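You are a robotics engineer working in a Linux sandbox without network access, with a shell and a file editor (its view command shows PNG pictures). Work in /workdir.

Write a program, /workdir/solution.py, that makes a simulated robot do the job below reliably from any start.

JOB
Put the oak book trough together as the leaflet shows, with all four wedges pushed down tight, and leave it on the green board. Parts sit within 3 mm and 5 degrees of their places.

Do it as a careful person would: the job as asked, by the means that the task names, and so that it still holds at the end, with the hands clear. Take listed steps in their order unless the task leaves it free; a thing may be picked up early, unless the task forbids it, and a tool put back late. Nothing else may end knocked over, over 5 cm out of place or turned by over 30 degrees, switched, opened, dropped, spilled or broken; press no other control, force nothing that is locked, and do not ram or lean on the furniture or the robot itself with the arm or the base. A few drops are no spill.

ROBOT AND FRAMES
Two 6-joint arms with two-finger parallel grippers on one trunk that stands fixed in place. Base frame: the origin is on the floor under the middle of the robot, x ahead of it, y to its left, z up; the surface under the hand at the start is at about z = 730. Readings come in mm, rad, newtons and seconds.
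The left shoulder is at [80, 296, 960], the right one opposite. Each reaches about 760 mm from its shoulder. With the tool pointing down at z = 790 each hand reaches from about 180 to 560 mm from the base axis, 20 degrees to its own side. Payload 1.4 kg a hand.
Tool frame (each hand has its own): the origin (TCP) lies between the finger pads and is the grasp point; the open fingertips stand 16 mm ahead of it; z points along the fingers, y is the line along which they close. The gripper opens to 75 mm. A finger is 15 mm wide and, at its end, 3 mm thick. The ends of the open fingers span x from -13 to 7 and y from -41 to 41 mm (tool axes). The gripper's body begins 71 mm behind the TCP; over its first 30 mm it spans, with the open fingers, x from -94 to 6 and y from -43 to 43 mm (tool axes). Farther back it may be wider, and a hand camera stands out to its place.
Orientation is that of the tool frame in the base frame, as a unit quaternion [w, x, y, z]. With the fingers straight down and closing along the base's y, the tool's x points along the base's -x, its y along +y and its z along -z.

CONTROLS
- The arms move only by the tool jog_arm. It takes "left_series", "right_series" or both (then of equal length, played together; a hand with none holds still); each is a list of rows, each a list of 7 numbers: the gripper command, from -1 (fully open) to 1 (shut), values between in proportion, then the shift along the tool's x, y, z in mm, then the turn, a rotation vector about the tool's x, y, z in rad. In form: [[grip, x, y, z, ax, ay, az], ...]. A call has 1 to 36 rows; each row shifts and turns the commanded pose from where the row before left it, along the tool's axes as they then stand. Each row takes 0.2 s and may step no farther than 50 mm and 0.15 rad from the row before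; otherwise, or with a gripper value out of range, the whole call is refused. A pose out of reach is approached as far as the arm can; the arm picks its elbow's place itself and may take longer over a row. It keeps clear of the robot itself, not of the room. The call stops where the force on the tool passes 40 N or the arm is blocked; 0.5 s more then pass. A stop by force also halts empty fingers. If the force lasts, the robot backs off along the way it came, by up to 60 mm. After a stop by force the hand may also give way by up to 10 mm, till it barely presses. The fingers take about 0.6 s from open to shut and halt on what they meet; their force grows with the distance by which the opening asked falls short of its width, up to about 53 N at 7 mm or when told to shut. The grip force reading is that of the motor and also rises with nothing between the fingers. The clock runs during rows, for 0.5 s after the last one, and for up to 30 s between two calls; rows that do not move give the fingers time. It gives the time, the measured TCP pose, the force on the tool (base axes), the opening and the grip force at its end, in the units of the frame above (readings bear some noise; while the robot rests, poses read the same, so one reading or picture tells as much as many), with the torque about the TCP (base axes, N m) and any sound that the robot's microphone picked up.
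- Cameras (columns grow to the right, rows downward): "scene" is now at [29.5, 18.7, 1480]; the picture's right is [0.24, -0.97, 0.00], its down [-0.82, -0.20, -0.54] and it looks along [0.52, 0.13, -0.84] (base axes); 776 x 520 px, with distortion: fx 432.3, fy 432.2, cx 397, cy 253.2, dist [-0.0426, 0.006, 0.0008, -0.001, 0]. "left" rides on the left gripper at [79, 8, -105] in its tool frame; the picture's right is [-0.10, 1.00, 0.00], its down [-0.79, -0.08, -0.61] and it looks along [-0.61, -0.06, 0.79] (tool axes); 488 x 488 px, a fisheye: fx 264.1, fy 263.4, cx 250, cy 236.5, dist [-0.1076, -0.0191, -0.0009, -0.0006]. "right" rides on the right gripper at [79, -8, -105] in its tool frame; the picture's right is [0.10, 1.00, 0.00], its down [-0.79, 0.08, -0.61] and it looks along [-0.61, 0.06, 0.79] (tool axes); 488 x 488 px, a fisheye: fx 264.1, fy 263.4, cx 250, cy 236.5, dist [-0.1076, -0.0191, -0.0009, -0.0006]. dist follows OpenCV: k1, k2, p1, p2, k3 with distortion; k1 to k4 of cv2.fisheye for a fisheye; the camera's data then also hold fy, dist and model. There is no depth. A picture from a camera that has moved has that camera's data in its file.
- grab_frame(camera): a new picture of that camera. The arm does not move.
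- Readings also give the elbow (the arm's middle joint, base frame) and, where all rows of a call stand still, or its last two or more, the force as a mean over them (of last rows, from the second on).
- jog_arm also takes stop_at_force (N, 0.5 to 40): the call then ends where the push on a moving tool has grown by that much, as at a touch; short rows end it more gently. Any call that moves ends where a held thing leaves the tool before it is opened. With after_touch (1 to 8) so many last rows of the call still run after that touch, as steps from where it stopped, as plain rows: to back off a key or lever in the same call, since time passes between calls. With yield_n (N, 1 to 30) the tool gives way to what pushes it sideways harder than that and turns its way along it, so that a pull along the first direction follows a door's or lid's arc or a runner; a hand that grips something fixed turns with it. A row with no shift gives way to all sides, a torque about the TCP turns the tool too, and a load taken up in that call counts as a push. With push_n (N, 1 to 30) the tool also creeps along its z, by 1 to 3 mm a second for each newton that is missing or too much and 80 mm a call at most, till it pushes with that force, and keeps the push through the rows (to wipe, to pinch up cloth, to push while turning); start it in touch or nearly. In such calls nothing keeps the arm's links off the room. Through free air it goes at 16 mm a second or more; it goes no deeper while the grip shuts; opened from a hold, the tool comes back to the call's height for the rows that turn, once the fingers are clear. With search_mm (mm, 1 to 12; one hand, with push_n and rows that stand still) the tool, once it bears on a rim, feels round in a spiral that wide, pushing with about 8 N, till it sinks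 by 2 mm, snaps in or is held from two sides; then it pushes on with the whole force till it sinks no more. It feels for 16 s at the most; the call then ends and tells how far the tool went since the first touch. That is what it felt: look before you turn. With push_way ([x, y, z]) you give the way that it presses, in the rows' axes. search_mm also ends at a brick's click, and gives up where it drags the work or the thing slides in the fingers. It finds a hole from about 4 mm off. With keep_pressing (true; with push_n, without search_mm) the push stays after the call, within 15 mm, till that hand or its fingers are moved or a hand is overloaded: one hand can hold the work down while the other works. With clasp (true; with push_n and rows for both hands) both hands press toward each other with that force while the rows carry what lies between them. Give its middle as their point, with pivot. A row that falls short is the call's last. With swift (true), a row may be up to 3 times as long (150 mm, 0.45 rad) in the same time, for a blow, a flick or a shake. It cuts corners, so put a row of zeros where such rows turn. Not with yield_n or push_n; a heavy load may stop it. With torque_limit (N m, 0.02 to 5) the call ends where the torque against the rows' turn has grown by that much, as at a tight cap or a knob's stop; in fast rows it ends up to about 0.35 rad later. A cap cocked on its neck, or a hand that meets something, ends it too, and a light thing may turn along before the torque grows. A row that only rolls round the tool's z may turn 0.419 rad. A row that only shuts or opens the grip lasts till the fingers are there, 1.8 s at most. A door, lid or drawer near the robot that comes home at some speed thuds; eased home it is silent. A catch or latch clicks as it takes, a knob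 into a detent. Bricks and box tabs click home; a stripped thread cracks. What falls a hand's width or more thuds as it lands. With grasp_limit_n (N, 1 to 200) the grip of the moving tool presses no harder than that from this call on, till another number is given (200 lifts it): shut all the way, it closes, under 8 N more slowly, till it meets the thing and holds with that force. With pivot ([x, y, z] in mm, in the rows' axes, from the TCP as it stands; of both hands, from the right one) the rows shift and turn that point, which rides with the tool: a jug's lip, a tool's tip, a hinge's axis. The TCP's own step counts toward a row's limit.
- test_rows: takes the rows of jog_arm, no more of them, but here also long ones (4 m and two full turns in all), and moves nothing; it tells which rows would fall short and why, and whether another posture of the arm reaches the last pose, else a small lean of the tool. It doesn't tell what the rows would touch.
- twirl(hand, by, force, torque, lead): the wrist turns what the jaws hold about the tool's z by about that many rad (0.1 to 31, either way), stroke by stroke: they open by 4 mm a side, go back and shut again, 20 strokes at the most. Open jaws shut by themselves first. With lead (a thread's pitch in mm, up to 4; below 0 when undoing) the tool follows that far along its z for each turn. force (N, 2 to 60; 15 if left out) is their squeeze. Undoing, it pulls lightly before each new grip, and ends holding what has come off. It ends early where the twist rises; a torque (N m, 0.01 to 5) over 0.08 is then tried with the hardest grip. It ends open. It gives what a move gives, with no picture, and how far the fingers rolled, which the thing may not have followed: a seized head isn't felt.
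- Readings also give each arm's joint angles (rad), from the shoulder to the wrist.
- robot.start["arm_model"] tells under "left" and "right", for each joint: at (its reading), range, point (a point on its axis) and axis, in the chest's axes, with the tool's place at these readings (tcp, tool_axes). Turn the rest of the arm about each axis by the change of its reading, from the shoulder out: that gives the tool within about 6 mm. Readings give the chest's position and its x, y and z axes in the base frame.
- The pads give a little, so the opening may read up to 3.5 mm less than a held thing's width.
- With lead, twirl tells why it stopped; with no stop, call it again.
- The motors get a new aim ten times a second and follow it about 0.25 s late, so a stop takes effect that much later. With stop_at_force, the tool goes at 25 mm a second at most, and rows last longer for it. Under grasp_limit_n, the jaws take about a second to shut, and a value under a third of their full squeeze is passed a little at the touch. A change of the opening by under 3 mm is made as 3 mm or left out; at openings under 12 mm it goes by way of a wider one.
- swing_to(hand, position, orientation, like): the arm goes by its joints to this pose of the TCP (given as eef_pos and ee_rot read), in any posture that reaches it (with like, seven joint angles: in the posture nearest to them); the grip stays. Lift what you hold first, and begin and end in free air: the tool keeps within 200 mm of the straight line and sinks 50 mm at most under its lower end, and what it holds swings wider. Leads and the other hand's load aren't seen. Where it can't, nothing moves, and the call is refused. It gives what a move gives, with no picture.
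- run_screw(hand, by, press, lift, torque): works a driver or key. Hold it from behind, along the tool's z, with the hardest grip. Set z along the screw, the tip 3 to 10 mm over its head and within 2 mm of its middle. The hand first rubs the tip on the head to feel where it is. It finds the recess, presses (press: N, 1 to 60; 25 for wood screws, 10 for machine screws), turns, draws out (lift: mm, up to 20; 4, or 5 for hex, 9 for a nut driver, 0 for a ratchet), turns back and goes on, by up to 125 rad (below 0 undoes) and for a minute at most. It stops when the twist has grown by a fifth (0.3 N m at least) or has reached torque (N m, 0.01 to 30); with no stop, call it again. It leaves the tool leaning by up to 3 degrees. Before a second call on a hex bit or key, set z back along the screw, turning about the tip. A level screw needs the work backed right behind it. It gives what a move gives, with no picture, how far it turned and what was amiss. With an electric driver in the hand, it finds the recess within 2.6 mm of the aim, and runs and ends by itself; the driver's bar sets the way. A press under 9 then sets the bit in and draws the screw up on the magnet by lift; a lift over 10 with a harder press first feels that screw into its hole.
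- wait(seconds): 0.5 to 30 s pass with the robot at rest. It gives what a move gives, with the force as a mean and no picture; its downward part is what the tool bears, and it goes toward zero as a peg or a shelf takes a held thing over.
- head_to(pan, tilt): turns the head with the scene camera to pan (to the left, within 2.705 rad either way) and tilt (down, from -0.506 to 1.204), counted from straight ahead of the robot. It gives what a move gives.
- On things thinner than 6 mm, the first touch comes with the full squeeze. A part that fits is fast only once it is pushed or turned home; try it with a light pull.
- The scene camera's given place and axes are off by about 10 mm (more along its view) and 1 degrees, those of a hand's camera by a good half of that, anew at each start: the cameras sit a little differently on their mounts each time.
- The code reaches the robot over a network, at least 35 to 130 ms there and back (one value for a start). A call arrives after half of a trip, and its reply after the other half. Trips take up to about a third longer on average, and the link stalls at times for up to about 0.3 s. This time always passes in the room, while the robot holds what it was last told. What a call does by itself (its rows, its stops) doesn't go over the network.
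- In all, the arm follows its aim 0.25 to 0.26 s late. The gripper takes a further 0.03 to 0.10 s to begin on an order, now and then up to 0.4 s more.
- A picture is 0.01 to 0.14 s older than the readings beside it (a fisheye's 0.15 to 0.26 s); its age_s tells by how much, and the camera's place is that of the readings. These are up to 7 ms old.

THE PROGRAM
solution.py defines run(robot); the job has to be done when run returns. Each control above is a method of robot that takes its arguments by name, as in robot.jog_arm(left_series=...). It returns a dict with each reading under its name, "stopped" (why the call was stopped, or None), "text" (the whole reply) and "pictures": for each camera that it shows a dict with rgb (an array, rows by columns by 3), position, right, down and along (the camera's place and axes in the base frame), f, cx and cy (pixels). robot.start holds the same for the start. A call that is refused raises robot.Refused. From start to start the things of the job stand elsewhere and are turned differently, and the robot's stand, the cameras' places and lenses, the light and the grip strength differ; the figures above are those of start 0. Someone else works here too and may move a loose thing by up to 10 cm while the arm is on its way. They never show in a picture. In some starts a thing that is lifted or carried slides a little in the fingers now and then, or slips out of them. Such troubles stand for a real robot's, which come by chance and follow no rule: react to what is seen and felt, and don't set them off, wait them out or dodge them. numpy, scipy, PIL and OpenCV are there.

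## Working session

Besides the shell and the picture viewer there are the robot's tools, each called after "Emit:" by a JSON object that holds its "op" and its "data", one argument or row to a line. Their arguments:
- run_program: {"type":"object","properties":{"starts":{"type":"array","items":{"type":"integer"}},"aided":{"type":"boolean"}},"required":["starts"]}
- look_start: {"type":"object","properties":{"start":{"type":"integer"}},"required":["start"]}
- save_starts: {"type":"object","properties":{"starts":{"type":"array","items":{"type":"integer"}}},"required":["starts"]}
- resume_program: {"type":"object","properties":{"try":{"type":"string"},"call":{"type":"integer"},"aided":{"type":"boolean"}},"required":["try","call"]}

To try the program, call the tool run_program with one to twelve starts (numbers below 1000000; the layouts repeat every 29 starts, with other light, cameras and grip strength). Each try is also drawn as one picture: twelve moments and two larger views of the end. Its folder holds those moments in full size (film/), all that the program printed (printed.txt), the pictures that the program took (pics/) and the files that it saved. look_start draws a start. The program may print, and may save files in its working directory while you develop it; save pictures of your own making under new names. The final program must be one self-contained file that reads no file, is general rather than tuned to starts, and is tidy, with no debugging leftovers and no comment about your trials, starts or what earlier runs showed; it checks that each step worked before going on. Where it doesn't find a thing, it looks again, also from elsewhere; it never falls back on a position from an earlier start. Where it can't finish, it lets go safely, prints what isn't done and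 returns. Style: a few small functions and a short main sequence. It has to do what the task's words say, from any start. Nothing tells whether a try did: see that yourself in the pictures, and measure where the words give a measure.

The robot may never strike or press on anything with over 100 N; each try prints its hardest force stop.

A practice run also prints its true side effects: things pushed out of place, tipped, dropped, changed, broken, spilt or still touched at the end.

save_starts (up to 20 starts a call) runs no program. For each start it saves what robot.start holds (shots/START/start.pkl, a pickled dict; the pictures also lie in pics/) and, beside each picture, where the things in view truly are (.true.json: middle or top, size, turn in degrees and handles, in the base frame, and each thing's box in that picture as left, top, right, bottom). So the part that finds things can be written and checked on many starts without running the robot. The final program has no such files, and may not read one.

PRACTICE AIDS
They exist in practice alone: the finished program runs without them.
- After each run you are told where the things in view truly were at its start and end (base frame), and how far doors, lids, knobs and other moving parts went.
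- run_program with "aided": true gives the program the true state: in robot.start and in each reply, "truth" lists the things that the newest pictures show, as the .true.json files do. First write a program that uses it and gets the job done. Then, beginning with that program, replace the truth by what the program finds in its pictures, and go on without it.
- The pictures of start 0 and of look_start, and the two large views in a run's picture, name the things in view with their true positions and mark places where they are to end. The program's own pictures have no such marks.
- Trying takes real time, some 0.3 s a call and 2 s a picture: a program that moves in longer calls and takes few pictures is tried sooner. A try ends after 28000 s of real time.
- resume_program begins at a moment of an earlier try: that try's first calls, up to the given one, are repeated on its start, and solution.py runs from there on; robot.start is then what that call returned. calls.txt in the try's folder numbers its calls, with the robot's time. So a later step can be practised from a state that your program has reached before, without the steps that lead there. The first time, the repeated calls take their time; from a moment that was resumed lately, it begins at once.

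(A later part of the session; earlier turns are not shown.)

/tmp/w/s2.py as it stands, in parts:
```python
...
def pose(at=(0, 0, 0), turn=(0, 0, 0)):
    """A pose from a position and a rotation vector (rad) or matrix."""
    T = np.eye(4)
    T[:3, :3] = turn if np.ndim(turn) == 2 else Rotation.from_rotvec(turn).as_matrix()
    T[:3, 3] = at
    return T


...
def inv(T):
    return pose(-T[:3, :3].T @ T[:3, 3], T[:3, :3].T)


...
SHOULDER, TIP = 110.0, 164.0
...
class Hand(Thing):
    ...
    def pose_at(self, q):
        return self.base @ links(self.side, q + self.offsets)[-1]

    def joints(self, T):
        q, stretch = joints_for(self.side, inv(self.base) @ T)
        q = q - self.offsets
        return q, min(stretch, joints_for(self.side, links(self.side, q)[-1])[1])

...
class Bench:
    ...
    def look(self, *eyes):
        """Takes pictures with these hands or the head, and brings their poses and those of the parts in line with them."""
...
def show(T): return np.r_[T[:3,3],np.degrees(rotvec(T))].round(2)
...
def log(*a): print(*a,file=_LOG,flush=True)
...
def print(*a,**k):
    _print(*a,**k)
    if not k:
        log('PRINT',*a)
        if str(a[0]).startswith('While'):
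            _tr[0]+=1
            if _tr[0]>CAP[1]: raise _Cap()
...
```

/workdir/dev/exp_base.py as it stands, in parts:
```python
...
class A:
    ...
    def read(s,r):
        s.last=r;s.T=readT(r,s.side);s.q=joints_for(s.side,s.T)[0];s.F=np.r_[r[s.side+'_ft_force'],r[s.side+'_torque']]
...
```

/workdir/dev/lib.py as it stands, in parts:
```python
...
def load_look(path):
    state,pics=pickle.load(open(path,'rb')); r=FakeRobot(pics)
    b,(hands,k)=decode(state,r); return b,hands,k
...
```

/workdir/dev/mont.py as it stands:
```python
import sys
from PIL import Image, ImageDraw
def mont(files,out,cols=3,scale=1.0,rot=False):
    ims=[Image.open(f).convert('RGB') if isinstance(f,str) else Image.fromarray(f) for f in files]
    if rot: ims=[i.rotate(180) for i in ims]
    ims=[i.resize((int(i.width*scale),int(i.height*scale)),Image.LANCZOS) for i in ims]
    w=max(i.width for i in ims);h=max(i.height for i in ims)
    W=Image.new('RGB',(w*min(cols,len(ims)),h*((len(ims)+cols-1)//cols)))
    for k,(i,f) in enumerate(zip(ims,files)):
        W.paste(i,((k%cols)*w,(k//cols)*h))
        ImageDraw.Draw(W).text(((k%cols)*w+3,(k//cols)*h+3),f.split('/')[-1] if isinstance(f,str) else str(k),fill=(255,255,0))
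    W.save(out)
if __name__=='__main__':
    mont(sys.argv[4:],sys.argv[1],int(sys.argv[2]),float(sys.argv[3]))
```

View /tmp/a.png

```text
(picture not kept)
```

```bash
cd /workdir; cat > /tmp/cl.sh <<'E'
#!/bin/bash
# cl.sh rundir from_look to_look : compact log
grep -v "choose" $1/log.txt | awk -v a=$2 -v b=$3 '/^  look/{n=$2; if(n>=a&&n<=b){s=""; for(i=5;i<=NF;i++) if($i ~ /^[srebw][01]\.[0-9]+\//||i==5) s=s" "$i; printf "\n%s %s%s",$2,$3,(v?s:"")}; next} n<a||n>b{next} /^       tilt/{gsub(/ +/," "); printf "%s",$0; next} /misfit/{gsub(/ +/," "); sub(/misfit/,"m"); printf "%s",$0; next} {gsub(/ +/," "); printf " <%s>",substr($0,1,110)}' v=$4; echo
E
chmod +x /tmp/cl.sh; for k in 42 43 47 51 46; do echo == $k; grep -n -B3 "PRINT" runs/030_start$k/log.txt | grep "look\|PRINT" | cut -c1-130; done
```

```text
== 42
73-  look 24 t=143 (0.3s) 0.96 r[-0.4  0.1  0.  -0.1  0.   0. ] s0.96/50 e0.99/94 b0.99/119 w0.93/76 w0.97/33 w1.00/21
74:PRINT While wedging the shelf on the left: the right hand was stopped: stopped in row 6 (right hand): the held thing left the t
126-  look 42 t=274 (0.3s) 0.92 r[-0.3  0.9  0.4  0.1  0.2  0.2] s0.98/55 r0.96/81 e0.94/167 b0.98/143 w0.26/27 w1.00/26 w0.96/28 
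128:PRINT While wedging the shelf on the left: the wedge is not where it was
149-  look 47 t=318 (0.3s) 0.92 l[ 0.1 -0.5 -0.2 -0.3  0.2 -0. ] s0.98/99 r0.93/43 e0.95/37 e0.98/49 w0.66/74
150-  look 48 t=326 (0.3s) 0.90 l[-0.4 -0.1 -0.2  0.1 -0.2  0.1] s0.98/98 r0.93/41 e0.97/36 e0.98/52 w0.54/74
151-  look 49 t=334 (0.4s) 0.92 l[ 0.8  0.2  0.2  0.  -0.1 -0.1] s0.98/101 r0.93/44 e0.94/35 e0.98/51 w0.70/74
152:PRINT While wedging the shelf on the left: the left hand missed the wedge
233:PRINT While wedging the shelf on the left: the right hand cannot get at the wedge
273-  look 93 t=580 (0.3s) 0.93 r[-3.   1.7 -0.8 -0.1  0.1 -0. ] s0.99/239 r0.76/137 e0.94/89
276:PRINT Stopped: putting the shelf on fails again and again
281-  look 95 t=597 (0.6s) 0.96 l[ 1.8  1.8 -2.5 -0.4 -0.6 -0.4] s0.98/197 e0.91/159
284:PRINT Not done: putting the shelf on; wedging the shelf on the left; putting the rail on; wedging the rail on the left; puttin
== 43
159:PRINT While putting the rail on: the right hand was stopped: stopped in row 6 (right hand): the held thing left the tool; the 
267-  look 92 t=555 (1.2s) 0.86 l[ 0.   0.2 -0.1 -0.1 -0.   0.1] r[ 0.6 -1.3 -0.3  0.   0.2 -0.2] h[-0. -0. -0.  0.  0. -0.] s1.00
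270:PRINT While putting the rail on: the rail does not enter
365-  look 124 t=732 (0.6s) 0.95 l[ 0.   0.9 -0.1  0.1 -0.   0.2] r[ 0.2 -0.6 -0.2  0.   0.  -0.2] h[ 0. -0. -0.  0.  0. -0.] s0.9
368:PRINT While putting the rail on: the rail does not enter
== 47
72-  look 29 t=196 (1.1s) 0.95 l[-0.1  0.3  0.   0.1  0.   0. ] r[ 1.4 -1.4  0.5 -0.  -0.  -0.3] h[-0.  0.  0.  0.  0.  0.] s0.98/
74:PRINT While putting the shelf on: the shelf does not enter
371:PRINT While putting the end on: the right hand was stopped: stopped in row 5 (right hand): the held thing left the tool; the c
== 51
64-  look 20 t=112 (0.3s) 0.96 r[-0.8  0.9 -0.   0.1  0.3 -0. ] s1.00/22 e0.99/89 b0.98/115 w0.97/71 w0.67/12
65:PRINT While wedging the shelf on the left: the right hand was stopped: stopped in row 5 (right hand): the held thing left the t
245:PRINT Stopped: wedging the shelf on the left fails again and again
248:PRINT Not done: wedging the shelf on the left; putting the rail on; wedging the rail on the left; putting the end on; wedging 
== 46
384-  look 145 t=750 (0.4s) 0.89 l[-0.3  0.2 -0.8  0.5  0.4 -0. ] s0.41/61 r1.00/124 e0.92/49 e1.00/62
385-  look 146 t=753 (0.4s) 0.89 l[ 1.  -0.3  1.9 -0.5 -0.4 -0.1] s0.52/54 r1.00/100 e0.96/50 e0.92/64 w0.56/16
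386:PRINT While putting the rail on: the left hand was stopped: stopped in row 36 (left hand): the arm was blocked; the commanded 
402-  look 150 t=804 (1.2s) 0.78 r[ 0.7  0.6 -0.3  0.1  0.1  0.1] s0.74/39 r0.39/99 e0.85/265 e1.00/46
404:PRINT While putting the rail on: the rail is not where it was
488-  look 182 t=960 (0.2s) 0.97 l[-0.6 -0.5 -2.1  0.3  0.1  0.1] s1.00/62 r1.00/135 e0.90/42 e0.92/63
489-  look 183 t=962 (0.4s) 0.95 l[ 0.7  0.8  5.  -0.2 -0.   0. ] s1.00/57 r0.85/110 e0.94/49 e1.00/62
490:PRINT While putting the rail on: the left hand was stopped: stopped in row 36 (left hand): the arm was blocked; the commanded 
523:PRINT While putting the rail on: the right hand cannot get at the rail
554:PRINT While putting the rail on: the right hand cannot reach its place
```

```bash
cd /workdir; /tmp/cl.sh runs/030_start42 18 27 1; awk '$1>=20 && $1<=27' runs/030_start42/truth.txt | grep -v board| cut -c1-100; /tmp/cl.sh runs/030_start51 17 23 1;  awk '$1>=17 && $1<=23' runs/030_start51/truth.txt | grep -v board| cut -c1-100; /tmp/cl.sh runs/030_start43 49 60 1;  awk '$1>=49 && $1<=58' runs/030_start43/truth.txt | grep -v board| cut -c1-100; /tmp/cl.sh runs/030_start47 145 152 1; awk '$1>=143 && $1<=152' runs/030_start47/truth.txt | grep -v board| cut -c1-100
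```

```text
18 t=107 0.96 s0.97/419 r0.88/120 e0.97/193 tilt 7.5 s L40.9 [-4. 10.5]
19 t=111 0.96 s0.98/431 r0.83/128 e0.96/187 tilt 4.6 s L0.3 [-6.2 -5.3] <release right hand>
20 t=118 0.93 s0.95/273 r0.91/134 e0.82/44 tilt 4.5 s L2.5 [-8.8 -8.7] <checkpoint 1 t= 117.8> <fasten left hand shelf> <supply_wedge left hand shelf> <draw_wedge> <take right hand block>
21 t=129 0.98 s0.97/67 r0.95/56 e1.00/101 e1.00/28 b1.00/111 w1.00/47 w0.83/18 w1.00/15 w1.00/13 tilt 4.6 s L2.4 [-8.1 -8.9]
22 t=133 0.97 s0.96/53 r0.93/15 e0.93/90 b1.00/124 w0.97/62 w1.00/16 w1.00/12
23 t=140 0.94 s0.94/49 e0.97/60 b0.99/129 w0.96/74 <move_block> <put_down right hand> <lift right hand 8>
24 t=143 0.96 s0.96/50 e0.99/94 b0.99/119 w0.93/76 w0.97/33 w1.00/21 <PRINT While wedging the shelf on the left: the right hand was stopped: stopped in row 6 (right hand): the held> <recover False> <set_aside left hand>
25 t=148 0.91 s1.00/220 e0.97/157 <release left hand>
26 t=152 0.86 s0.95/194 e0.93/176 tilt 7.1 s L1.0 [ -3.4 -11.6] <park left hand> <park right hand> <find_again> <search shelf> < found True 0.98 [469.1 121.62 761.62 9.62 -0.96 2.7 ]> <search end> < found True 0.85 [484.82 247.77 742.47 5.79 0.44 2.86]> <join shelf> <take right hand shelf>
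27 t=179 0.98 s0.99/212 r0.98/126 e0.93/89 tilt 2.8 s L3.5 [ -2.9 -16.9]
20 117.8 trough shelf [439. 109. 767.] [328.0, 58.0, 18.0] -90.0
20 117.8 trough end [461. 227. 808.] [18.0, 140.0, 135.0] -88.0
21 128.8 trough shelf [439. 108. 767.] [328.0, 58.0, 18.0] -90.0
21 128.8 spindle block [ 590. -485.  741.] [50.0, 100.0, 22.0] -90.0
22 132.9 trough shelf [440. 108. 767.] [328.0, 58.0, 18.0] -90.0
22 132.9 trough end [461. 226. 808.] [18.0, 140.0, 135.0] -88.0
23 139.6 trough shelf [440. 107. 767.] [328.0, 58.0, 18.0] -90.0
24 143.3 dark wedge [ 376. -288.  786.] [17.0, 8.0, 64.0] -90.0
24 143.3 dark wedge [ 416. -288.  786.] [17.0, 8.0, 64.0] -90.0
24 143.3 wedge block [ 436. -288.  764.] [44.0, 170.0, 30.0] -90.0
25 147.9 trough shelf [439. 106. 768.] [328.0, 58.0, 18.0] -90.0
25 147.9 trough end [459. 225. 809.] [18.0, 140.0, 135.0] -88.0
25 147.9 dark wedge [ 364. -248.  778.] [17.0, 8.0, 64.0] -96.0
25 147.9 dark wedge [ 404. -251.  777.] [17.0, 8.0, 64.0] -95.0
25 147.9 trough end [ 465. -199.  808.] [18.0, 140.0, 135.0] -90.0
25 147.9 wedge block [ 424. -254.  755.] [44.0, 170.0, 30.0] -95.0
26 152.5 trough shelf [439. 111. 767.] [328.0, 58.0, 18.0] -90.0
26 152.5 trough end [459. 229. 808.] [18.0, 140.0, 135.0] -88.0
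27 168.0 dark wedge [ 365. -244.  777.] [17.0, 8.0, 64.0] -96.0
27 168.0 dark wedge [ 404. -249.  777.] [17.0, 8.0, 64.0] -96.0
27 168.0 dark wedge [ 444. -254.  777.] [17.0, 8.0, 64.0] -97.0
27 168.0 dark wedge [ 484. -256.  778.] [17.0, 8.0, 64.0] -97.0
27 168.0 wedge block [ 424. -251.  755.] [44.0, 170.0, 30.0] -97.0

17 t=103 0.98 s0.98/44 r0.96/51 e1.00/95 b1.00/115 w0.98/46 w1.00/19 w1.00/12 w1.00/12 tilt 2.0 s L1.3 [-0.1 -2.1]
18 t=106 0.97 s0.97/33 r0.95/19 e0.93/72 b0.99/122 w0.98/57 w0.94/18 w1.00/15
19 t=108 0.94 s0.95/19 e0.95/63 b0.99/127 w0.97/71 w1.00/11 w0.73/11 <move_block> <put_down right hand> <lift right hand 8>
20 t=112 0.96 s1.00/22 e0.99/89 b0.98/115 w0.97/71 w0.67/12 <PRINT While wedging the shelf on the left: the right hand was stopped: stopped in row 5 (right hand): the held> <recover False> <set_aside left hand>
21 t=118 0.99 s1.00/212 r1.00/35 e1.00/14 e0.97/149 <release left hand>
22 t=123 0.96 s1.00/220 r0.99/77 e0.97/38 e0.88/184 tilt 4.2 s L0.4 [ 1.7 -9.2] <park left hand> <park right hand> <find_again> <search block> < found True 1.00 [ 500.1 -351.97 740.04 -0.14 -0.2 -3.78]> <fasten left hand shelf> <supply_wedge left hand shelf> <draw_wedge> <take right hand block>
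23 t=144 0.97 s1.00/47 r0.95/57 e0.94/90 b1.00/113 w1.00/44 w0.94/18 w0.95/20 w0.91/11 tilt 4.5 s L0.8 [-0.3 -7.7]
17 102.7 spindle block [ 640. -635.  741.] [50.0, 100.0, 22.0] -90.0
17 102.7 split spindle [ 666. -635.  812.] [13.0, 13.0, 148.0] 10.0
18 105.7 spindle [ 625. -760.  826.] [13.0, 13.0, 148.0] -90.0
20 112.4 dark wedge [ 426. -376.  781.] [17.0, 8.0, 64.0] -91.0
20 112.4 dark wedge [ 466. -376.  781.] [17.0, 8.0, 64.0] -91.0
20 112.4 wedge block [ 486. -376.  759.] [44.0, 170.0, 30.0] -91.0
21 118.1 trough shelf [471.  56. 767.] [328.0, 58.0, 18.0] -91.0
21 118.1 trough end [494. 173. 809.] [18.0, 140.0, 135.0] -91.0
21 118.1 dark wedge [ 420. -362.  778.] [17.0, 8.0, 64.0] -98.0
21 118.1 dark wedge [ 460. -365.  777.] [17.0, 8.0, 64.0] -94.0
21 118.1 wedge block [ 481. -367.  755.] [44.0, 170.0, 30.0] -95.0
22 122.8 trough end [494. 172. 808.] [18.0, 140.0, 135.0] -91.0
23 138.2 dark wedge [ 421. -362.  777.] [17.0, 8.0, 64.0] -98.0
23 138.2 dark wedge [ 501. -369.  777.] [17.0, 8.0, 64.0] -94.0
23 138.2 dark wedge [ 541. -372.  777.] [17.0, 8.0, 64.0] -95.0

49 t=277 0.98 s0.99/157 r0.96/229 e0.98/53 tilt 5.6 s L-0.1 [-2.9 -4. ] ws+1 -1.1
50 t=280 0.97 s0.99/152 r0.97/209 e0.93/54
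51 t=288 0.97 s1.00/129 r0.99/172 e0.88/51 <lift right hand 25>
52 t=291 0.98 s0.99/155 r0.97/160 e0.97/35 <take left hand end>
53 t=298 0.97 s0.96/185 r1.00/185 e0.99/135 w0.95/20 tilt 6.1 s L-0.3 [ 0.5 -0.8] ws+1 -0.8
54 t=302 0.98 s0.99/213 r0.98/187 e0.99/159 w0.80/25
55 t=304 0.97 s1.00/211 r1.00/174 e0.87/127 w0.83/30 <bring_together rail> <PRINT While putting the rail on: the right hand was stopped: stopped in row 6 (right hand): the held thing lef> <recover False> <set_aside left hand>
56 t=312 0.98 s1.00/208 e0.94/112 w0.85/26 <release left hand>
57 t=317 0.91 s0.98/207 r0.04/26 e0.89/19 e0.90/135 w0.81/21 tilt 6.4 s L-0.2 [-2.1 2. ] ws+1 -3.7 <park left hand> <park right hand> <find_again> <search rail> < found True 0.97 [318.86 38.24 761.96 0.09 -0.59 -0.18]> <join rail> <take right hand rail>
58 t=338 0.99 s0.98/127 r0.99/231 e0.89/27 tilt 6.5 s L0.3 [-2.9 1.2] ws+1 -2.5
59 t=340 0.98 s0.99/139 r0.98/207 e0.88/25
60 t=343 0.99 s0.98/130 r0.98/173 e1.00/22 <lift right hand 25>
52 291.3 trough rail [330. 103. 783.] [328.0, 18.0, 44.0] -89.0
56 312.3 trough rail [307.  36. 762.] [328.0, 18.0, 44.0] -90.0
56 312.3 dark wedge [389. 274. 778.] [17.0, 8.0, 64.0] -76.0
58 330.4 dark wedge [ 465. -235.  777.] [17.0, 8.0, 64.0] -96.0

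145 t=859 0.95 s0.95/88 r0.86/171 e0.99/156 e1.00/13 b0.99/108 w1.00/32 w1.00/24 tilt 8.3 s L1.0 [-0.6 9.5] r L1.8 [-0.7 -1. ] ws+1 4.4 wr+1 -2.6
146 t=862 0.94 s1.00/71 r0.87/158 e0.93/175 b0.99/117 w1.00/40 w0.97/30
147 t=865 0.97 s0.98/49 r0.97/150 e0.99/195 b1.00/116 w0.98/45 w0.97/29 <lift right hand 8>
148 t=868 0.95 s1.00/49 r0.87/151 e0.99/173 b0.99/111 w0.98/43 w0.93/29 <take left hand end>
149 t=874 0.97 s1.00/215 r0.92/166 e0.92/93 e0.99/156 b0.94/16 w1.00/22 w0.90/21 tilt 8.5 s L0.2 [-1.5 11.7] R115.2 r L2.1 [ 0.3 -0.8] R104.7 ws+1 4.5 wr+1 -3.9
150 t=877 0.95 s1.00/212 r0.89/168 e0.87/70 e0.96/181 w1.00/25 w0.96/24
151 t=880 0.97 s1.00/213 r0.92/157 e0.91/67 e0.99/191 w1.00/29 w1.00/26 <bring_together end>
152 t=889 0.95 s1.00/210 r0.88/140 e0.92/77 e0.97/139 b0.88/17 w0.93/28 <start_end end> <level>
143 832.2 trough rail [457.  30. 828.] [328.0, 18.0, 44.0] -89.0
143 832.2 trough end [ 511. -190.  808.] [18.0, 140.0, 135.0] -88.0
145 851.1 top rail [ 625. -730.  896.] [270.0, 26.0, 20.0] -90.0
148 867.9 trough end [ 512. -190.  815.] [18.0, 140.0, 135.0] -88.0
149 874.4 trough end [ 512. -190.  816.] [18.0, 140.0, 135.0] -88.0
152 888.8 trough shelf [391.  44. 781.] [328.0, 58.0, 18.0] -89.0
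152 888.8 trough rail [457.  49. 851.] [328.0, 18.0, 44.0] -89.0
152 888.8 trough end [410. 165. 809.] [18.0, 140.0, 135.0] -89.0
152 888.8 dark wedge [388. 179. 780.] [17.0, 8.0, 64.0] -89.0
152 888.8 dark wedge [455. 183. 842.] [17.0, 8.0, 64.0] -89.0
152 888.8 trough end [ 520. -188.  850.] [18.0, 140.0, 135.0] -88.0
```

```bash
cd /workdir; /tmp/cl.sh runs/030_start47 136 145 0; awk '$1>=137 && $1<=143' runs/030_start47/truth.txt | grep -v board| cut -c1-100; /tmp/cl.sh runs/030_start47 152 200 0 | cut -c1-170; /tmp/cl.sh runs/030_start47 6 38 0 | cut -c1-170
```

```text
136 t=801 tilt 8.1 s L0.2 [0.6 6.7] r L1.7 [ 0.3 -4.5] ws+1 3.6 wr+1 -1.3
137 t=804
138 t=809 <lift right hand 8>
139 t=812 <take left hand end>
140 t=819 tilt 8.4 s L0.1 [ 0.4 11.6] R82.5 r L1.9 [ 1.7 -1.6] R72.4 ws+1 4.3 wr+1 -1.8
141 t=822
142 t=826 <bring_together end> <PRINT While putting the end on: the right hand was stopped: stopped in row 5 (right hand): the held thing left> <recover False> <set_aside left hand>
143 t=832 <release left hand>
144 t=837 tilt 8.4 s L-0.1 [-0.2 10.5] R108.1 r L2.1 [ 1.4 -1.6] R96.6 ws+1 4.4 wr+1 -3.4 <park left hand> <park right hand> <find_again> <search end> < found True 1.00 [ 522.42 -185.66 739.87 -0.29 -0.18 1.84]> <join end> <take right hand end>
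145 t=859 tilt 8.3 s L1.0 [-0.6 9.5] r L1.8 [-0.7 -1. ] ws+1 4.4 wr+1 -2.6
139 812.1 trough end [ 511. -160.  811.] [18.0, 140.0, 135.0] -89.0
142 826.1 trough end [ 511. -160.  812.] [18.0, 140.0, 135.0] -89.0
143 832.2 trough rail [457.  30. 828.] [328.0, 18.0, 44.0] -89.0
143 832.2 trough end [ 511. -190.  808.] [18.0, 140.0, 135.0] -88.0

152 t=889 <start_end end> <level>
153 t=891 tilt -2.5 s L0.4 [-2.5 -9.5] R73.6 r L0.9 [-1.6 -1.6] R71.2 ws+1 3.9 wr+1 -2.5
154 t=895 tilt -3.4 s L0.5 [ -2.2 -10.1] R73.6 r L0.6 [-1.7 -1.7] R73.1 ws+1 4.0 wr+1 -2.5 <feed right hand>
155 t=898 tilt -3.4 s L0.4 [ -2.1 -10. ] R61.7 r L0.4 [-1.9 -1.2] R71.7 ws+1 4.0 wr+1 -2.6 m [-2.78 -5.27 0.81 -0.17 0.15 0.29]
156 t=902 tilt -3.4 s L0.3 [ -1.8 -10.3] R59.0 r L0.5 [-1.7 -1.1] R70.1 ws+1 4.1 wr+1 -2.6 m [-0.14 -2.5 0.8 0.35 -0.81 -0.33]
157 t=914 tilt -3.0 s L0.3 [ -1.5 -10.4] R46.5 r L0.6 [-1.6 -1.2] R55.6 ws+1 4.2 wr+1 -2.7 m [-0.74 7.47 0.55 -0.47 0.18 0.45] <feed right hand>
158 t=914 tilt -3.0 s L0.3 [ -1.5 -10.5] R46.5 r L0.6 [-1.7 -1.2] R55.6 ws+1 4.2 wr+1 -2.7 m [-0.21 0.76 -8.73 -0.69 0.21 0.63]
159 t=923 tilt -3.1 s L0.3 [-3.6 -5.2] R46.4 r L0.6 [-1.1 -1.6] R57.1 ws+1 4.3 wr+1 -2.8 m [-3.53 -0.66 -2.49 0.38 -0.16 0.25]
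160 t=930 tilt -3.3 s L0.2 [-3.4 -5. ] R46.5 r L0.6 [-1.1 -1.5] R57.1 ws+1 4.4 wr+1 -2.8 m [-3.65 -0.65 -2.09 0.41 -0.59 0.31]
161 t=937 tilt -3.3 s L0.3 [-3.3 -5.3] R46.6 r L0.6 [-1.3 -1.1] R57.4 ws+1 4.4 wr+1 -2.9 m [-3.68 -0.88 -2.55 0.54 -0.72 0.39]
162 t=944 tilt -3.3 s L0.3 [-2.8 -5.9] R46.7 r L0.6 [-1.2 -1.3] R57.6 ws+1 4.3 wr+1 -2.9 m [-2.93 -1.08 -3.09 0.77 -0.45 0.6 ]
163 t=962 tilt -3.8 s L0.2 [-2.3 -6.7] R52.1 r L0.6 [-0.2 -2. ] R55.5 ws+1 4.5 wr+1 -2.9 m [-3.81 -1.71 -2.62 -3.14 -0.56 0.58]
164 t=966 tilt -3.7 s L0.2 [-2.5 -6.4] R52.5 r L0.5 [-0.5 -1.8] R62.7 ws+1 4.5 wr+1 -2.9 m [-2.09 -6.25 -4.07 -0.66 0.68 -0.35]
165 t=973 tilt -3.8 s L0.1 [-1.4 -2.9] R49.4 r L0.4 [-0.6 -2.2] R59.8 ws+1 3.8 wr+1 -3.0 m [-1.56 -3.31 0.08 0.41 0.22 0.28]
166 t=980 tilt -3.8 s L0.0 [-1.2 -3.1] R49.2 r L0.4 [-0.4 -2. ] R59.1 ws+1 3.3 wr+1 -3.0 m [-1.79 -2.6 -0.09 0.38 0.13 0.68]
167 t=986 tilt -3.8 s L-0.1 [-1.2 -3.7] R48.6 r L0.4 [-0.2 -2.2] R58.2 ws+1 3.2 wr+1 -3.0 m [-2.27 -1.76 -0.44 0.54 -0.08 1.1 ]
168 t=993 tilt -3.8 s L-0.1 [-0.5 -3.3] R48.9 r L0.3 [-0.3 -2.1] R59.0 ws+1 2.8 wr+1 -3.0 m [-1.29 -2.52 -0.16 0.87 -0.18 0.93]
169 t=1012 tilt -3.7 s L-0.1 [ 0.6 -3.8] R49.3 r L0.4 [ 0.8 -3.2] R49.6 ws+1 2.9 wr+1 -2.9 m [-1.61 4.37 0.84 -3.27 -0.32 3.02]
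170 t=1015 tilt -3.7 s L0.0 [-1.9 -2.1] R27.3 r L0.3 [ 4.5 -3.3] R27.1 ws+1 2.5 wr+1 -2.9
171 t=1018 tilt -3.7 s L-0.0 [-1.1 -2.8] R1.3 r L1.5 [ 5.2 -3.8] R-0.1 ws+1 2.2 wr+1 -2.9
172 t=1020 tilt -3.6 s L0.0 [-1.1 -2.9] R1.2 r L2.0 [ 5.8 -4.1] R-0.5 ws+1 2.2 wr+1 -2.9
173 t=1022 tilt -3.6 s L0.2 [-0.7 -3.4] R1.5 r L2.0 [ 5. -3.9] R0.1 ws+1 2.2 wr+1 -2.9
174 t=1024 tilt -3.6 s L0.2 [-0.8 -3.2] R1.5 r L2.0 [ 4.6 -3.5] R0.4 ws+1 2.1 wr+1 -2.9 <release right hand>
175 t=1034 tilt -0.9 s L-0.3 [ 2.9 -5.5] R6.3 r L2.0 [ 2.2 -3.4] R6.2 ws+1 2.1 wr+1 -3.0 <release left hand>
176 t=1039 tilt -0.1 s L-0.5 [ 3. -3.3] R5.8 r L2.0 [ 1.4 -0.5] R4.2 ws+1 1.4 wr+1 -3.4 <checkpoint 5 t= 1039.1> <join end> <take right hand end>
177 t=1043 tilt 0.0 s L-0.6 [ 4.2 -2.2] R5.5 r L2.8 [ 3.1 -0.6] R2.7 ws+1 1.4 wr+1 -3.0
178 t=1046
179 t=1050 <take left hand end>
180 t=1054 tilt -0.1 s L-0.4 [ 1. -1.3] R4.9 r L2.7 [ 5.5 -2.2] R2.7 ws+1 1.3 wr+1 -3.9
181 t=1057
182 t=1060
183 t=1062 tilt 0.2 s L0.2 [-1.9 0. ] R0.0 r L2.6 [ 5.5 -0.9] R-0.6 ws+1 1.0 wr+1 -1.8 <release right hand>
184 t=1070 tilt 0.1 s L0.7 [ 0.3 -1.7] R-0.0 r L2.6 [ 2.1 -1.7] R-0.4 ws+1 1.0 wr+1 -1.9 <release left hand>
185 t=1074 tilt 0.2 s L-0.3 [-0.7 -0. ] R2.9 r L2.4 [0.1 0.2] R0.2 ws+1 1.1 wr+1 -3.3 <checkpoint 6 t= 1074.4> <fasten right hand shelf> <supply_wedge right hand shelf> <
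186 t=1084 tilt -0.3 s L-0.0 [-6. 0.3] R2.2 r L2.8 [ 5.5 -0. ] R0.7 ws+1 1.1 wr+1 -3.0
187 t=1087
188 t=1089 <lift right hand 40>
189 t=1093 <start_wedge right hand shelf>
190 t=1098 tilt -0.6 s L0.1 [ 0.6 -0.7] R0.5 r L2.7 [-1.6 0.4] R-1.1 ws+1 1.1 wr+1 -3.0 <feed right hand>
191 t=1100 tilt -0.5 s L0.2 [ 0.5 -0.8] R0.0 r L2.6 [-2.1 -0.3] R-1.1 ws+1 1.1 wr+1 -3.0 m [-4.42 -3.22 7.77 0.26 0.68 0.01]
192 t=1107 tilt -0.6 s L0.3 [ 0.1 -0.9] R-0.2 r L2.6 [-2.2 -0.7] R-1.0 ws+1 1.1 wr+1 -3.0 m [-0.4 0. -0.03 0.55 -0.29 1.63]
193 t=1119 tilt -0.4 s L0.3 [0.2 0. ] R-0.3 r L2.5 [-2.4 -1.7] R-1.3 ws+1 1.1 wr+1 -3.0 m [ 2.81 1.89 -1.54 0.92 -0.31 -0.32]
194 t=1121 tilt -0.4 s L0.3 [ 0.1 -0. ] R-0.2 r L2.5 [-2.3 -1.7] R-1.1 ws+1 1.1 wr+1 -3.0 m [-0.14 1.01 2.36 0.58 0.48 -0.1 ]
195 t=1133 tilt -0.4 s L0.3 [0.1 0. ] R-0.2 r L2.5 [-2.3 -1.8] R-1.2 ws+1 1.1 wr+1 -3.0 m [ 1.95 1.79 -1.48 1.15 0.09 -0.25]
196 t=1135 tilt -0.4 s L0.3 [-0. -0.] R-0.3 r L2.5 [-2.2 -1.8] R-1.0 ws+1 1.1 wr+1 -3.0 m [ 0.45 0.08 3.25 0.33 0.13 -0.29]
197 t=1136 tilt -0.5 s L0.4 [-0.2 -0.9] R-0.2 r L2.5 [-2.2 -1.1] R-0.7 ws+1 1.1 wr+1 -3.0 m [-0.36 0.35 1.45 0.74 0.35 -0.12]
198 t=1148 tilt -0.4 s L0.4 [-0.1 -0.1] R-0.2 r L2.5 [-2.3 -1.9] R-0.9 ws+1 1.1 wr+1 -3.0 m [ 3.1 1.55 -1.38 0.86 -0.15 -0.16] <CAP>

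6 t=56 <bring_together shelf> <lift left hand 8>
7 t=62
8 t=64
9 t=68
10 t=70 <feed right hand>
11 t=72 m [ 1.5 -7.78 4.39 0.32 -0.38 0.12]
12 t=80 m [ 0.4 -2.35 0.21 -0.42 -0.36 -0.52]
13 t=92 m [ 2.99 -0.68 -1.74 -1.15 0.35 -1.57]
14 t=95 m [-2.18 -3.37 -3.07 -0.22 0.31 -0.09]
15 t=98 m [-0.06 -1.25 0.28 0.4 -0.3 -0.03]
16 t=108 m [ 3.21 -0.72 -0.93 -0.65 0.81 -1.37]
17 t=111 m [-6.17 -2.61 -7.79 -0.54 0.71 -0.06]
18 t=117 m [ 0.08 -0.86 0.21 1.04 0.32 -0.34]
19 t=127 m [ 6.31 -0.84 0.58 -0.47 0.87 -1.22]
20 t=129 m [ -5.48 -3.9 -14.8 -0.98 1.49 -0.11]
21 t=138 m [-0.19 1.38 0.02 1.61 0.18 0.59]
22 t=149 m [ 0.01 1.43 -0.61 -0.25 0.91 -0.62]
23 t=152 m [-8.88 -1.57 -7.52 -0.13 1.22 -0.02]
24 t=160 m [ 0.61 -1.82 0.27 0.33 -0.25 -0.18]
25 t=172 m [ 6.25 -0.75 -0.1 -0.75 0.76 -1.46]
26 t=176 m [ -0.96 -4.03 -11.38 -0.83 1.08 0.1 ]
27 t=180 m [ 1.08 -1.08 0.24 0.89 -0.09 0.49]
28 t=185 m [ 0.18 -1.21 0.39 0.89 -0.42 0.9 ]
29 t=196 m [-0.36 3.47 -0.31 -0.79 0.24 -0.72] <PRINT While putting the shelf on: the shelf does not enter> <recover False> <set_aside left hand> <release left hand>
30 t=206 <park left hand> <park right hand> <find_again> <join shelf> <take left hand end>
31 t=224
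32 t=227
33 t=231 <bring_together shelf> <lift left hand 8>
34 t=236
35 t=238
36 t=241
37 t=249 <feed right hand>
38 t=251 m [ 0.96 -8.83 -1.41 -0.46 -0.02 0.09]
```

```bash
cd /workdir; cat dev/jl.py; cat > dev/nose.py <<'E'
# nose.py rundir look t1 : path of the load's nose by the joint readings after that look, in the load's axes
exec(open('/workdir/dev/lib.py').read())
d,n,t1=sys.argv[1],int(sys.argv[2]),float(sys.argv[3]); side=sys.argv[4] if len(sys.argv)>4 else 'right'
b,hands,k=load_look('%s/k%03d.pkl'%(d,n)); b.look(*hands); h=getattr(b,side); p=h.load
nose={'wedge':(0,0,0),'end':(45,9,105)}.get(p.name,(0,TIP,0)); P0=p.T@pose(nose); rel=inv(h.T)@P0; t0=h.reply['time_s']; q0=h.q
for l in open(d+'/joints.txt'):
    w=l.split()
    if w[0]==side and t0<=float(w[1])<=t1:
        v=np.array(w[2:],float); a,q=v[:6],v[6:12]
        print(w[1][:6],'nose',show(inv(P0)@h.pose_at(q)@rel).round(1),'dq',((q-q0)*1e3).round(0),'aim-q',((a-q)*1e3).round(0),'F',v[12:15].round(1)); q0=q
E
python3 dev/nose.py runs/030_start47 12 93; python3 dev/nose.py runs/030_start47 15 109; grep "look 1[2-6] " runs/030_start47/log.txt | cut -c1-150
```

```text
import sys,numpy as np
np.set_printoptions(precision=1,suppress=True,linewidth=200,floatmode='fixed')
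d,side,t0,t1=sys.argv[1],sys.argv[2],float(sys.argv[3]),float(sys.argv[4]); prev=None
for l in open(d+'/joints.txt'):
    r=l.split()
    if r[0]!=side: continue
    v=np.array(r[1:],float)
    if t0<=v[0]<=t1 and prev is not None:
        f=lambda a:' '.join('%6.1f'%x for x in a)
        print('%6.1f'%v[0],'moved',f((v[7:13]-prev[7:13])*1e3),'| e',f((v[1:7]-v[7:13])*1e3),'| F',f(v[13:16]),'| %.1f'%v[19])
    prev=v
print('q',prev[7:13].round(2).tolist())
80.0 nose [-0.  0. -0.  0.  0.  0.] dq [ 0.  0.  0. -0. -0.  0.] aim-q [  1. -12.  -9. -16. -20.  -4.] F [ 0.8  0.9 -2. ]
81.9 nose [-0.5  1.   0.4  0.1  0.3 -0.2] dq [ 2. -0.  2. -2. -2.  8.] aim-q [  3. -13.  -9. -16. -16.   6.] F [ 2.3  2.3 -0.7]
82.9 nose [-0.8  2.7 -0.3  0.1  0.7 -0.6] dq [ 4.  1.  0. -2.  1. 13.] aim-q [  1. -14.  -8. -15. -17.  -0.] F [ 5.4  3.5 -1.4]
83.8 nose [-0.1  2.3 -0.1  0.1  0.7 -0.6] dq [-1. -0.  1. -2. -1. -1.] aim-q [  3. -13.  -8. -18. -17.   2.] F [ 1.1  0.8 -1.6]
84.8 nose [ 1.5  5.1  0.9  0.3  0.3 -0.8] dq [  4.  -1.   3. -15.   3.   9.] aim-q [  3. -13. -10.  -9. -18.  -2.] F [ 3.2  2.2 -1.9]
85.7 nose [ 0.8  5.7  0.5  0.3  0.2 -0.7] dq [ 2.  0. -0. -0.  2. -2.] aim-q [  5. -14.  -8. -16. -16.  -4.] F [ 3.6  1.6 -2.5]
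86.7 nose [ 0.9  6.3 -1.  -0.   0.2 -0.9] dq [ 3.  0.  0. -1.  6.  5.] aim-q [  6. -14.  -8. -19. -20.   0.] F [ 0.6 -0.9 -2.1]
87.7 nose [ 0.6  6.5 -1.  -0.   0.1 -0.8] dq [ 0.  1. -1.  0. -1. -1.] aim-q [  9. -14.  -7. -24. -17.   1.] F [-1.3 -1.7 -1.3]
88.6 nose [ 0.7  7.3 -1.2 -0.1  0.4 -1.1] dq [ 2. -1.  0.  0.  3.  8.] aim-q [  9. -13.  -8. -28. -20.   1.] F [ 1.3 -0.9 -0.8]
89.6 nose [ 0.6  7.8 -1.4 -0.2  0.5 -1.3] dq [ 2. -1.  1. -1.  1.  6.] aim-q [  9. -13.  -9. -28. -19.  -2.] F [-3.  -3.7 -2.4]
91.5 nose [ 1.4  8.3 -1.7 -0.6  0.6 -0.3] dq [ -2.  27. -61.  52.  -1. -23.] aim-q [  6.   2. -25. -26. -35.  -4.] F [-5.8 -4.1 -1.5]
97.8 nose [-0.  0. -0. -0.  0. -0.] dq [ 0. -0.  0.  0. -0.  0.] aim-q [  1. -12. -10. -16. -17.   3.] F [-1.5 -1.4 -2. ]
100.2 nose [-0.1  1.  -0.1 -0.1  0.5 -0.3] dq [ 2.  3. -8.  8.  1.  9.] aim-q [  2. -16.   0. -27. -20.   7.] F [-2.5 -2.  -3.3]
101.2 nose [-0.2  4.8  0.5  0.   0.4 -0.6] dq [  7.  -2.   6. -15.   3.  15.] aim-q [  0. -11. -14. -10. -18.   0.] F [ 2.6  1.1 -0.8]
102.1 nose [-0.3  4.5  0.3  0.   0.4 -0.5] dq [-0.  1. -1.  2.  0. -2.] aim-q [  1. -14.  -6. -18. -16.   2.] F [-2.3 -2.  -3.1]
103.1 nose [ 0.6  5.3 -1.  -0.3  0.6 -1. ] dq [ 4. -1.  1. -1.  7. 13.] aim-q [  4. -13.  -8. -22. -20.   2.] F [ 2.2  0.4 -0.3]
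104.0 nose [ 0.   5.7 -1.  -0.3  0.8 -1.1] dq [ 1. -1.  2. -0. -1.  4.] aim-q [  6. -13.  -9. -24. -17.   4.] F [-0.2 -1.2 -1.4]
105.0 nose [ 1.1  6.1 -1.6 -0.3  1.2 -1.6] dq [ 1. -0.  4. -6.  1. 14.] aim-q [  9. -13. -12. -22. -19.   4.] F [ 4.1  2.  -1.9]
106.0 nose [ 1.2  6.2 -1.8 -0.3  1.2 -1.6] dq [ 0.  1. -2.  0.  0.  0.] aim-q [ 10. -15.  -6. -31. -18.   3.] F [-2.5 -2.3 -2.2]
107.9 nose [ 0.9  6.7 -1.4 -0.9  1.1 -0.8] dq [  1.  18. -50.  49.   5. -20.] aim-q [ 10.  -0. -28. -26. -22.  -4.] F [-0.8 -2.5 -0.6]
  look 12 t=80 (0.7s) 0.95 l[ 0.1  0.1 -0.  -0.  -0.   0.1] r[-0.4  0.1 -0.1  0.1  0.   0.1] h[-0.1 -0.   0.1 -0.  -0.  -0. ] s0.98/378 r0.87/267 e0.9
  look 13 t=92 (1.3s) 0.94 l[0.1 2.5 0.  0.1 0.  0.5] r[ 1.1 -1.5  0.1 -0.1  0.  -0.2] h[-0.1 -0.   0.1 -0.  -0.  -0. ] s0.97/377 r0.82/247 e0.98/212
  look 14 t=95 (0.8s) 0.95 l[ 0.   0.1 -0.  -0.  -0.   0. ] r[-2.   2.3 -0.3 -0.  -0.1  0.3] h[-0.  -0.   0.1 -0.   0.   0. ] s0.98/377 r0.85/257 e0.9
  look 15 t=98 (1.2s) 0.95 l[ 0.1 -0.1  0.   0.   0.  -0. ] r[ 0.1 -0.5  0.  -0.1  0.  -0.1] h[-0. -0.  0. -0. -0.  0.] s0.98/376 r0.83/249 e0.99/208
  look 16 t=108 (1.2s) 0.95 l[-0.1  0.9 -0.   0.1 -0.   0.2] r[ 2.1 -2.2  0.2 -0.   0.  -0.3] h[-0.  0.  0. -0.  0.  0.] s0.98/376 r0.83/250 e0.99/211
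```

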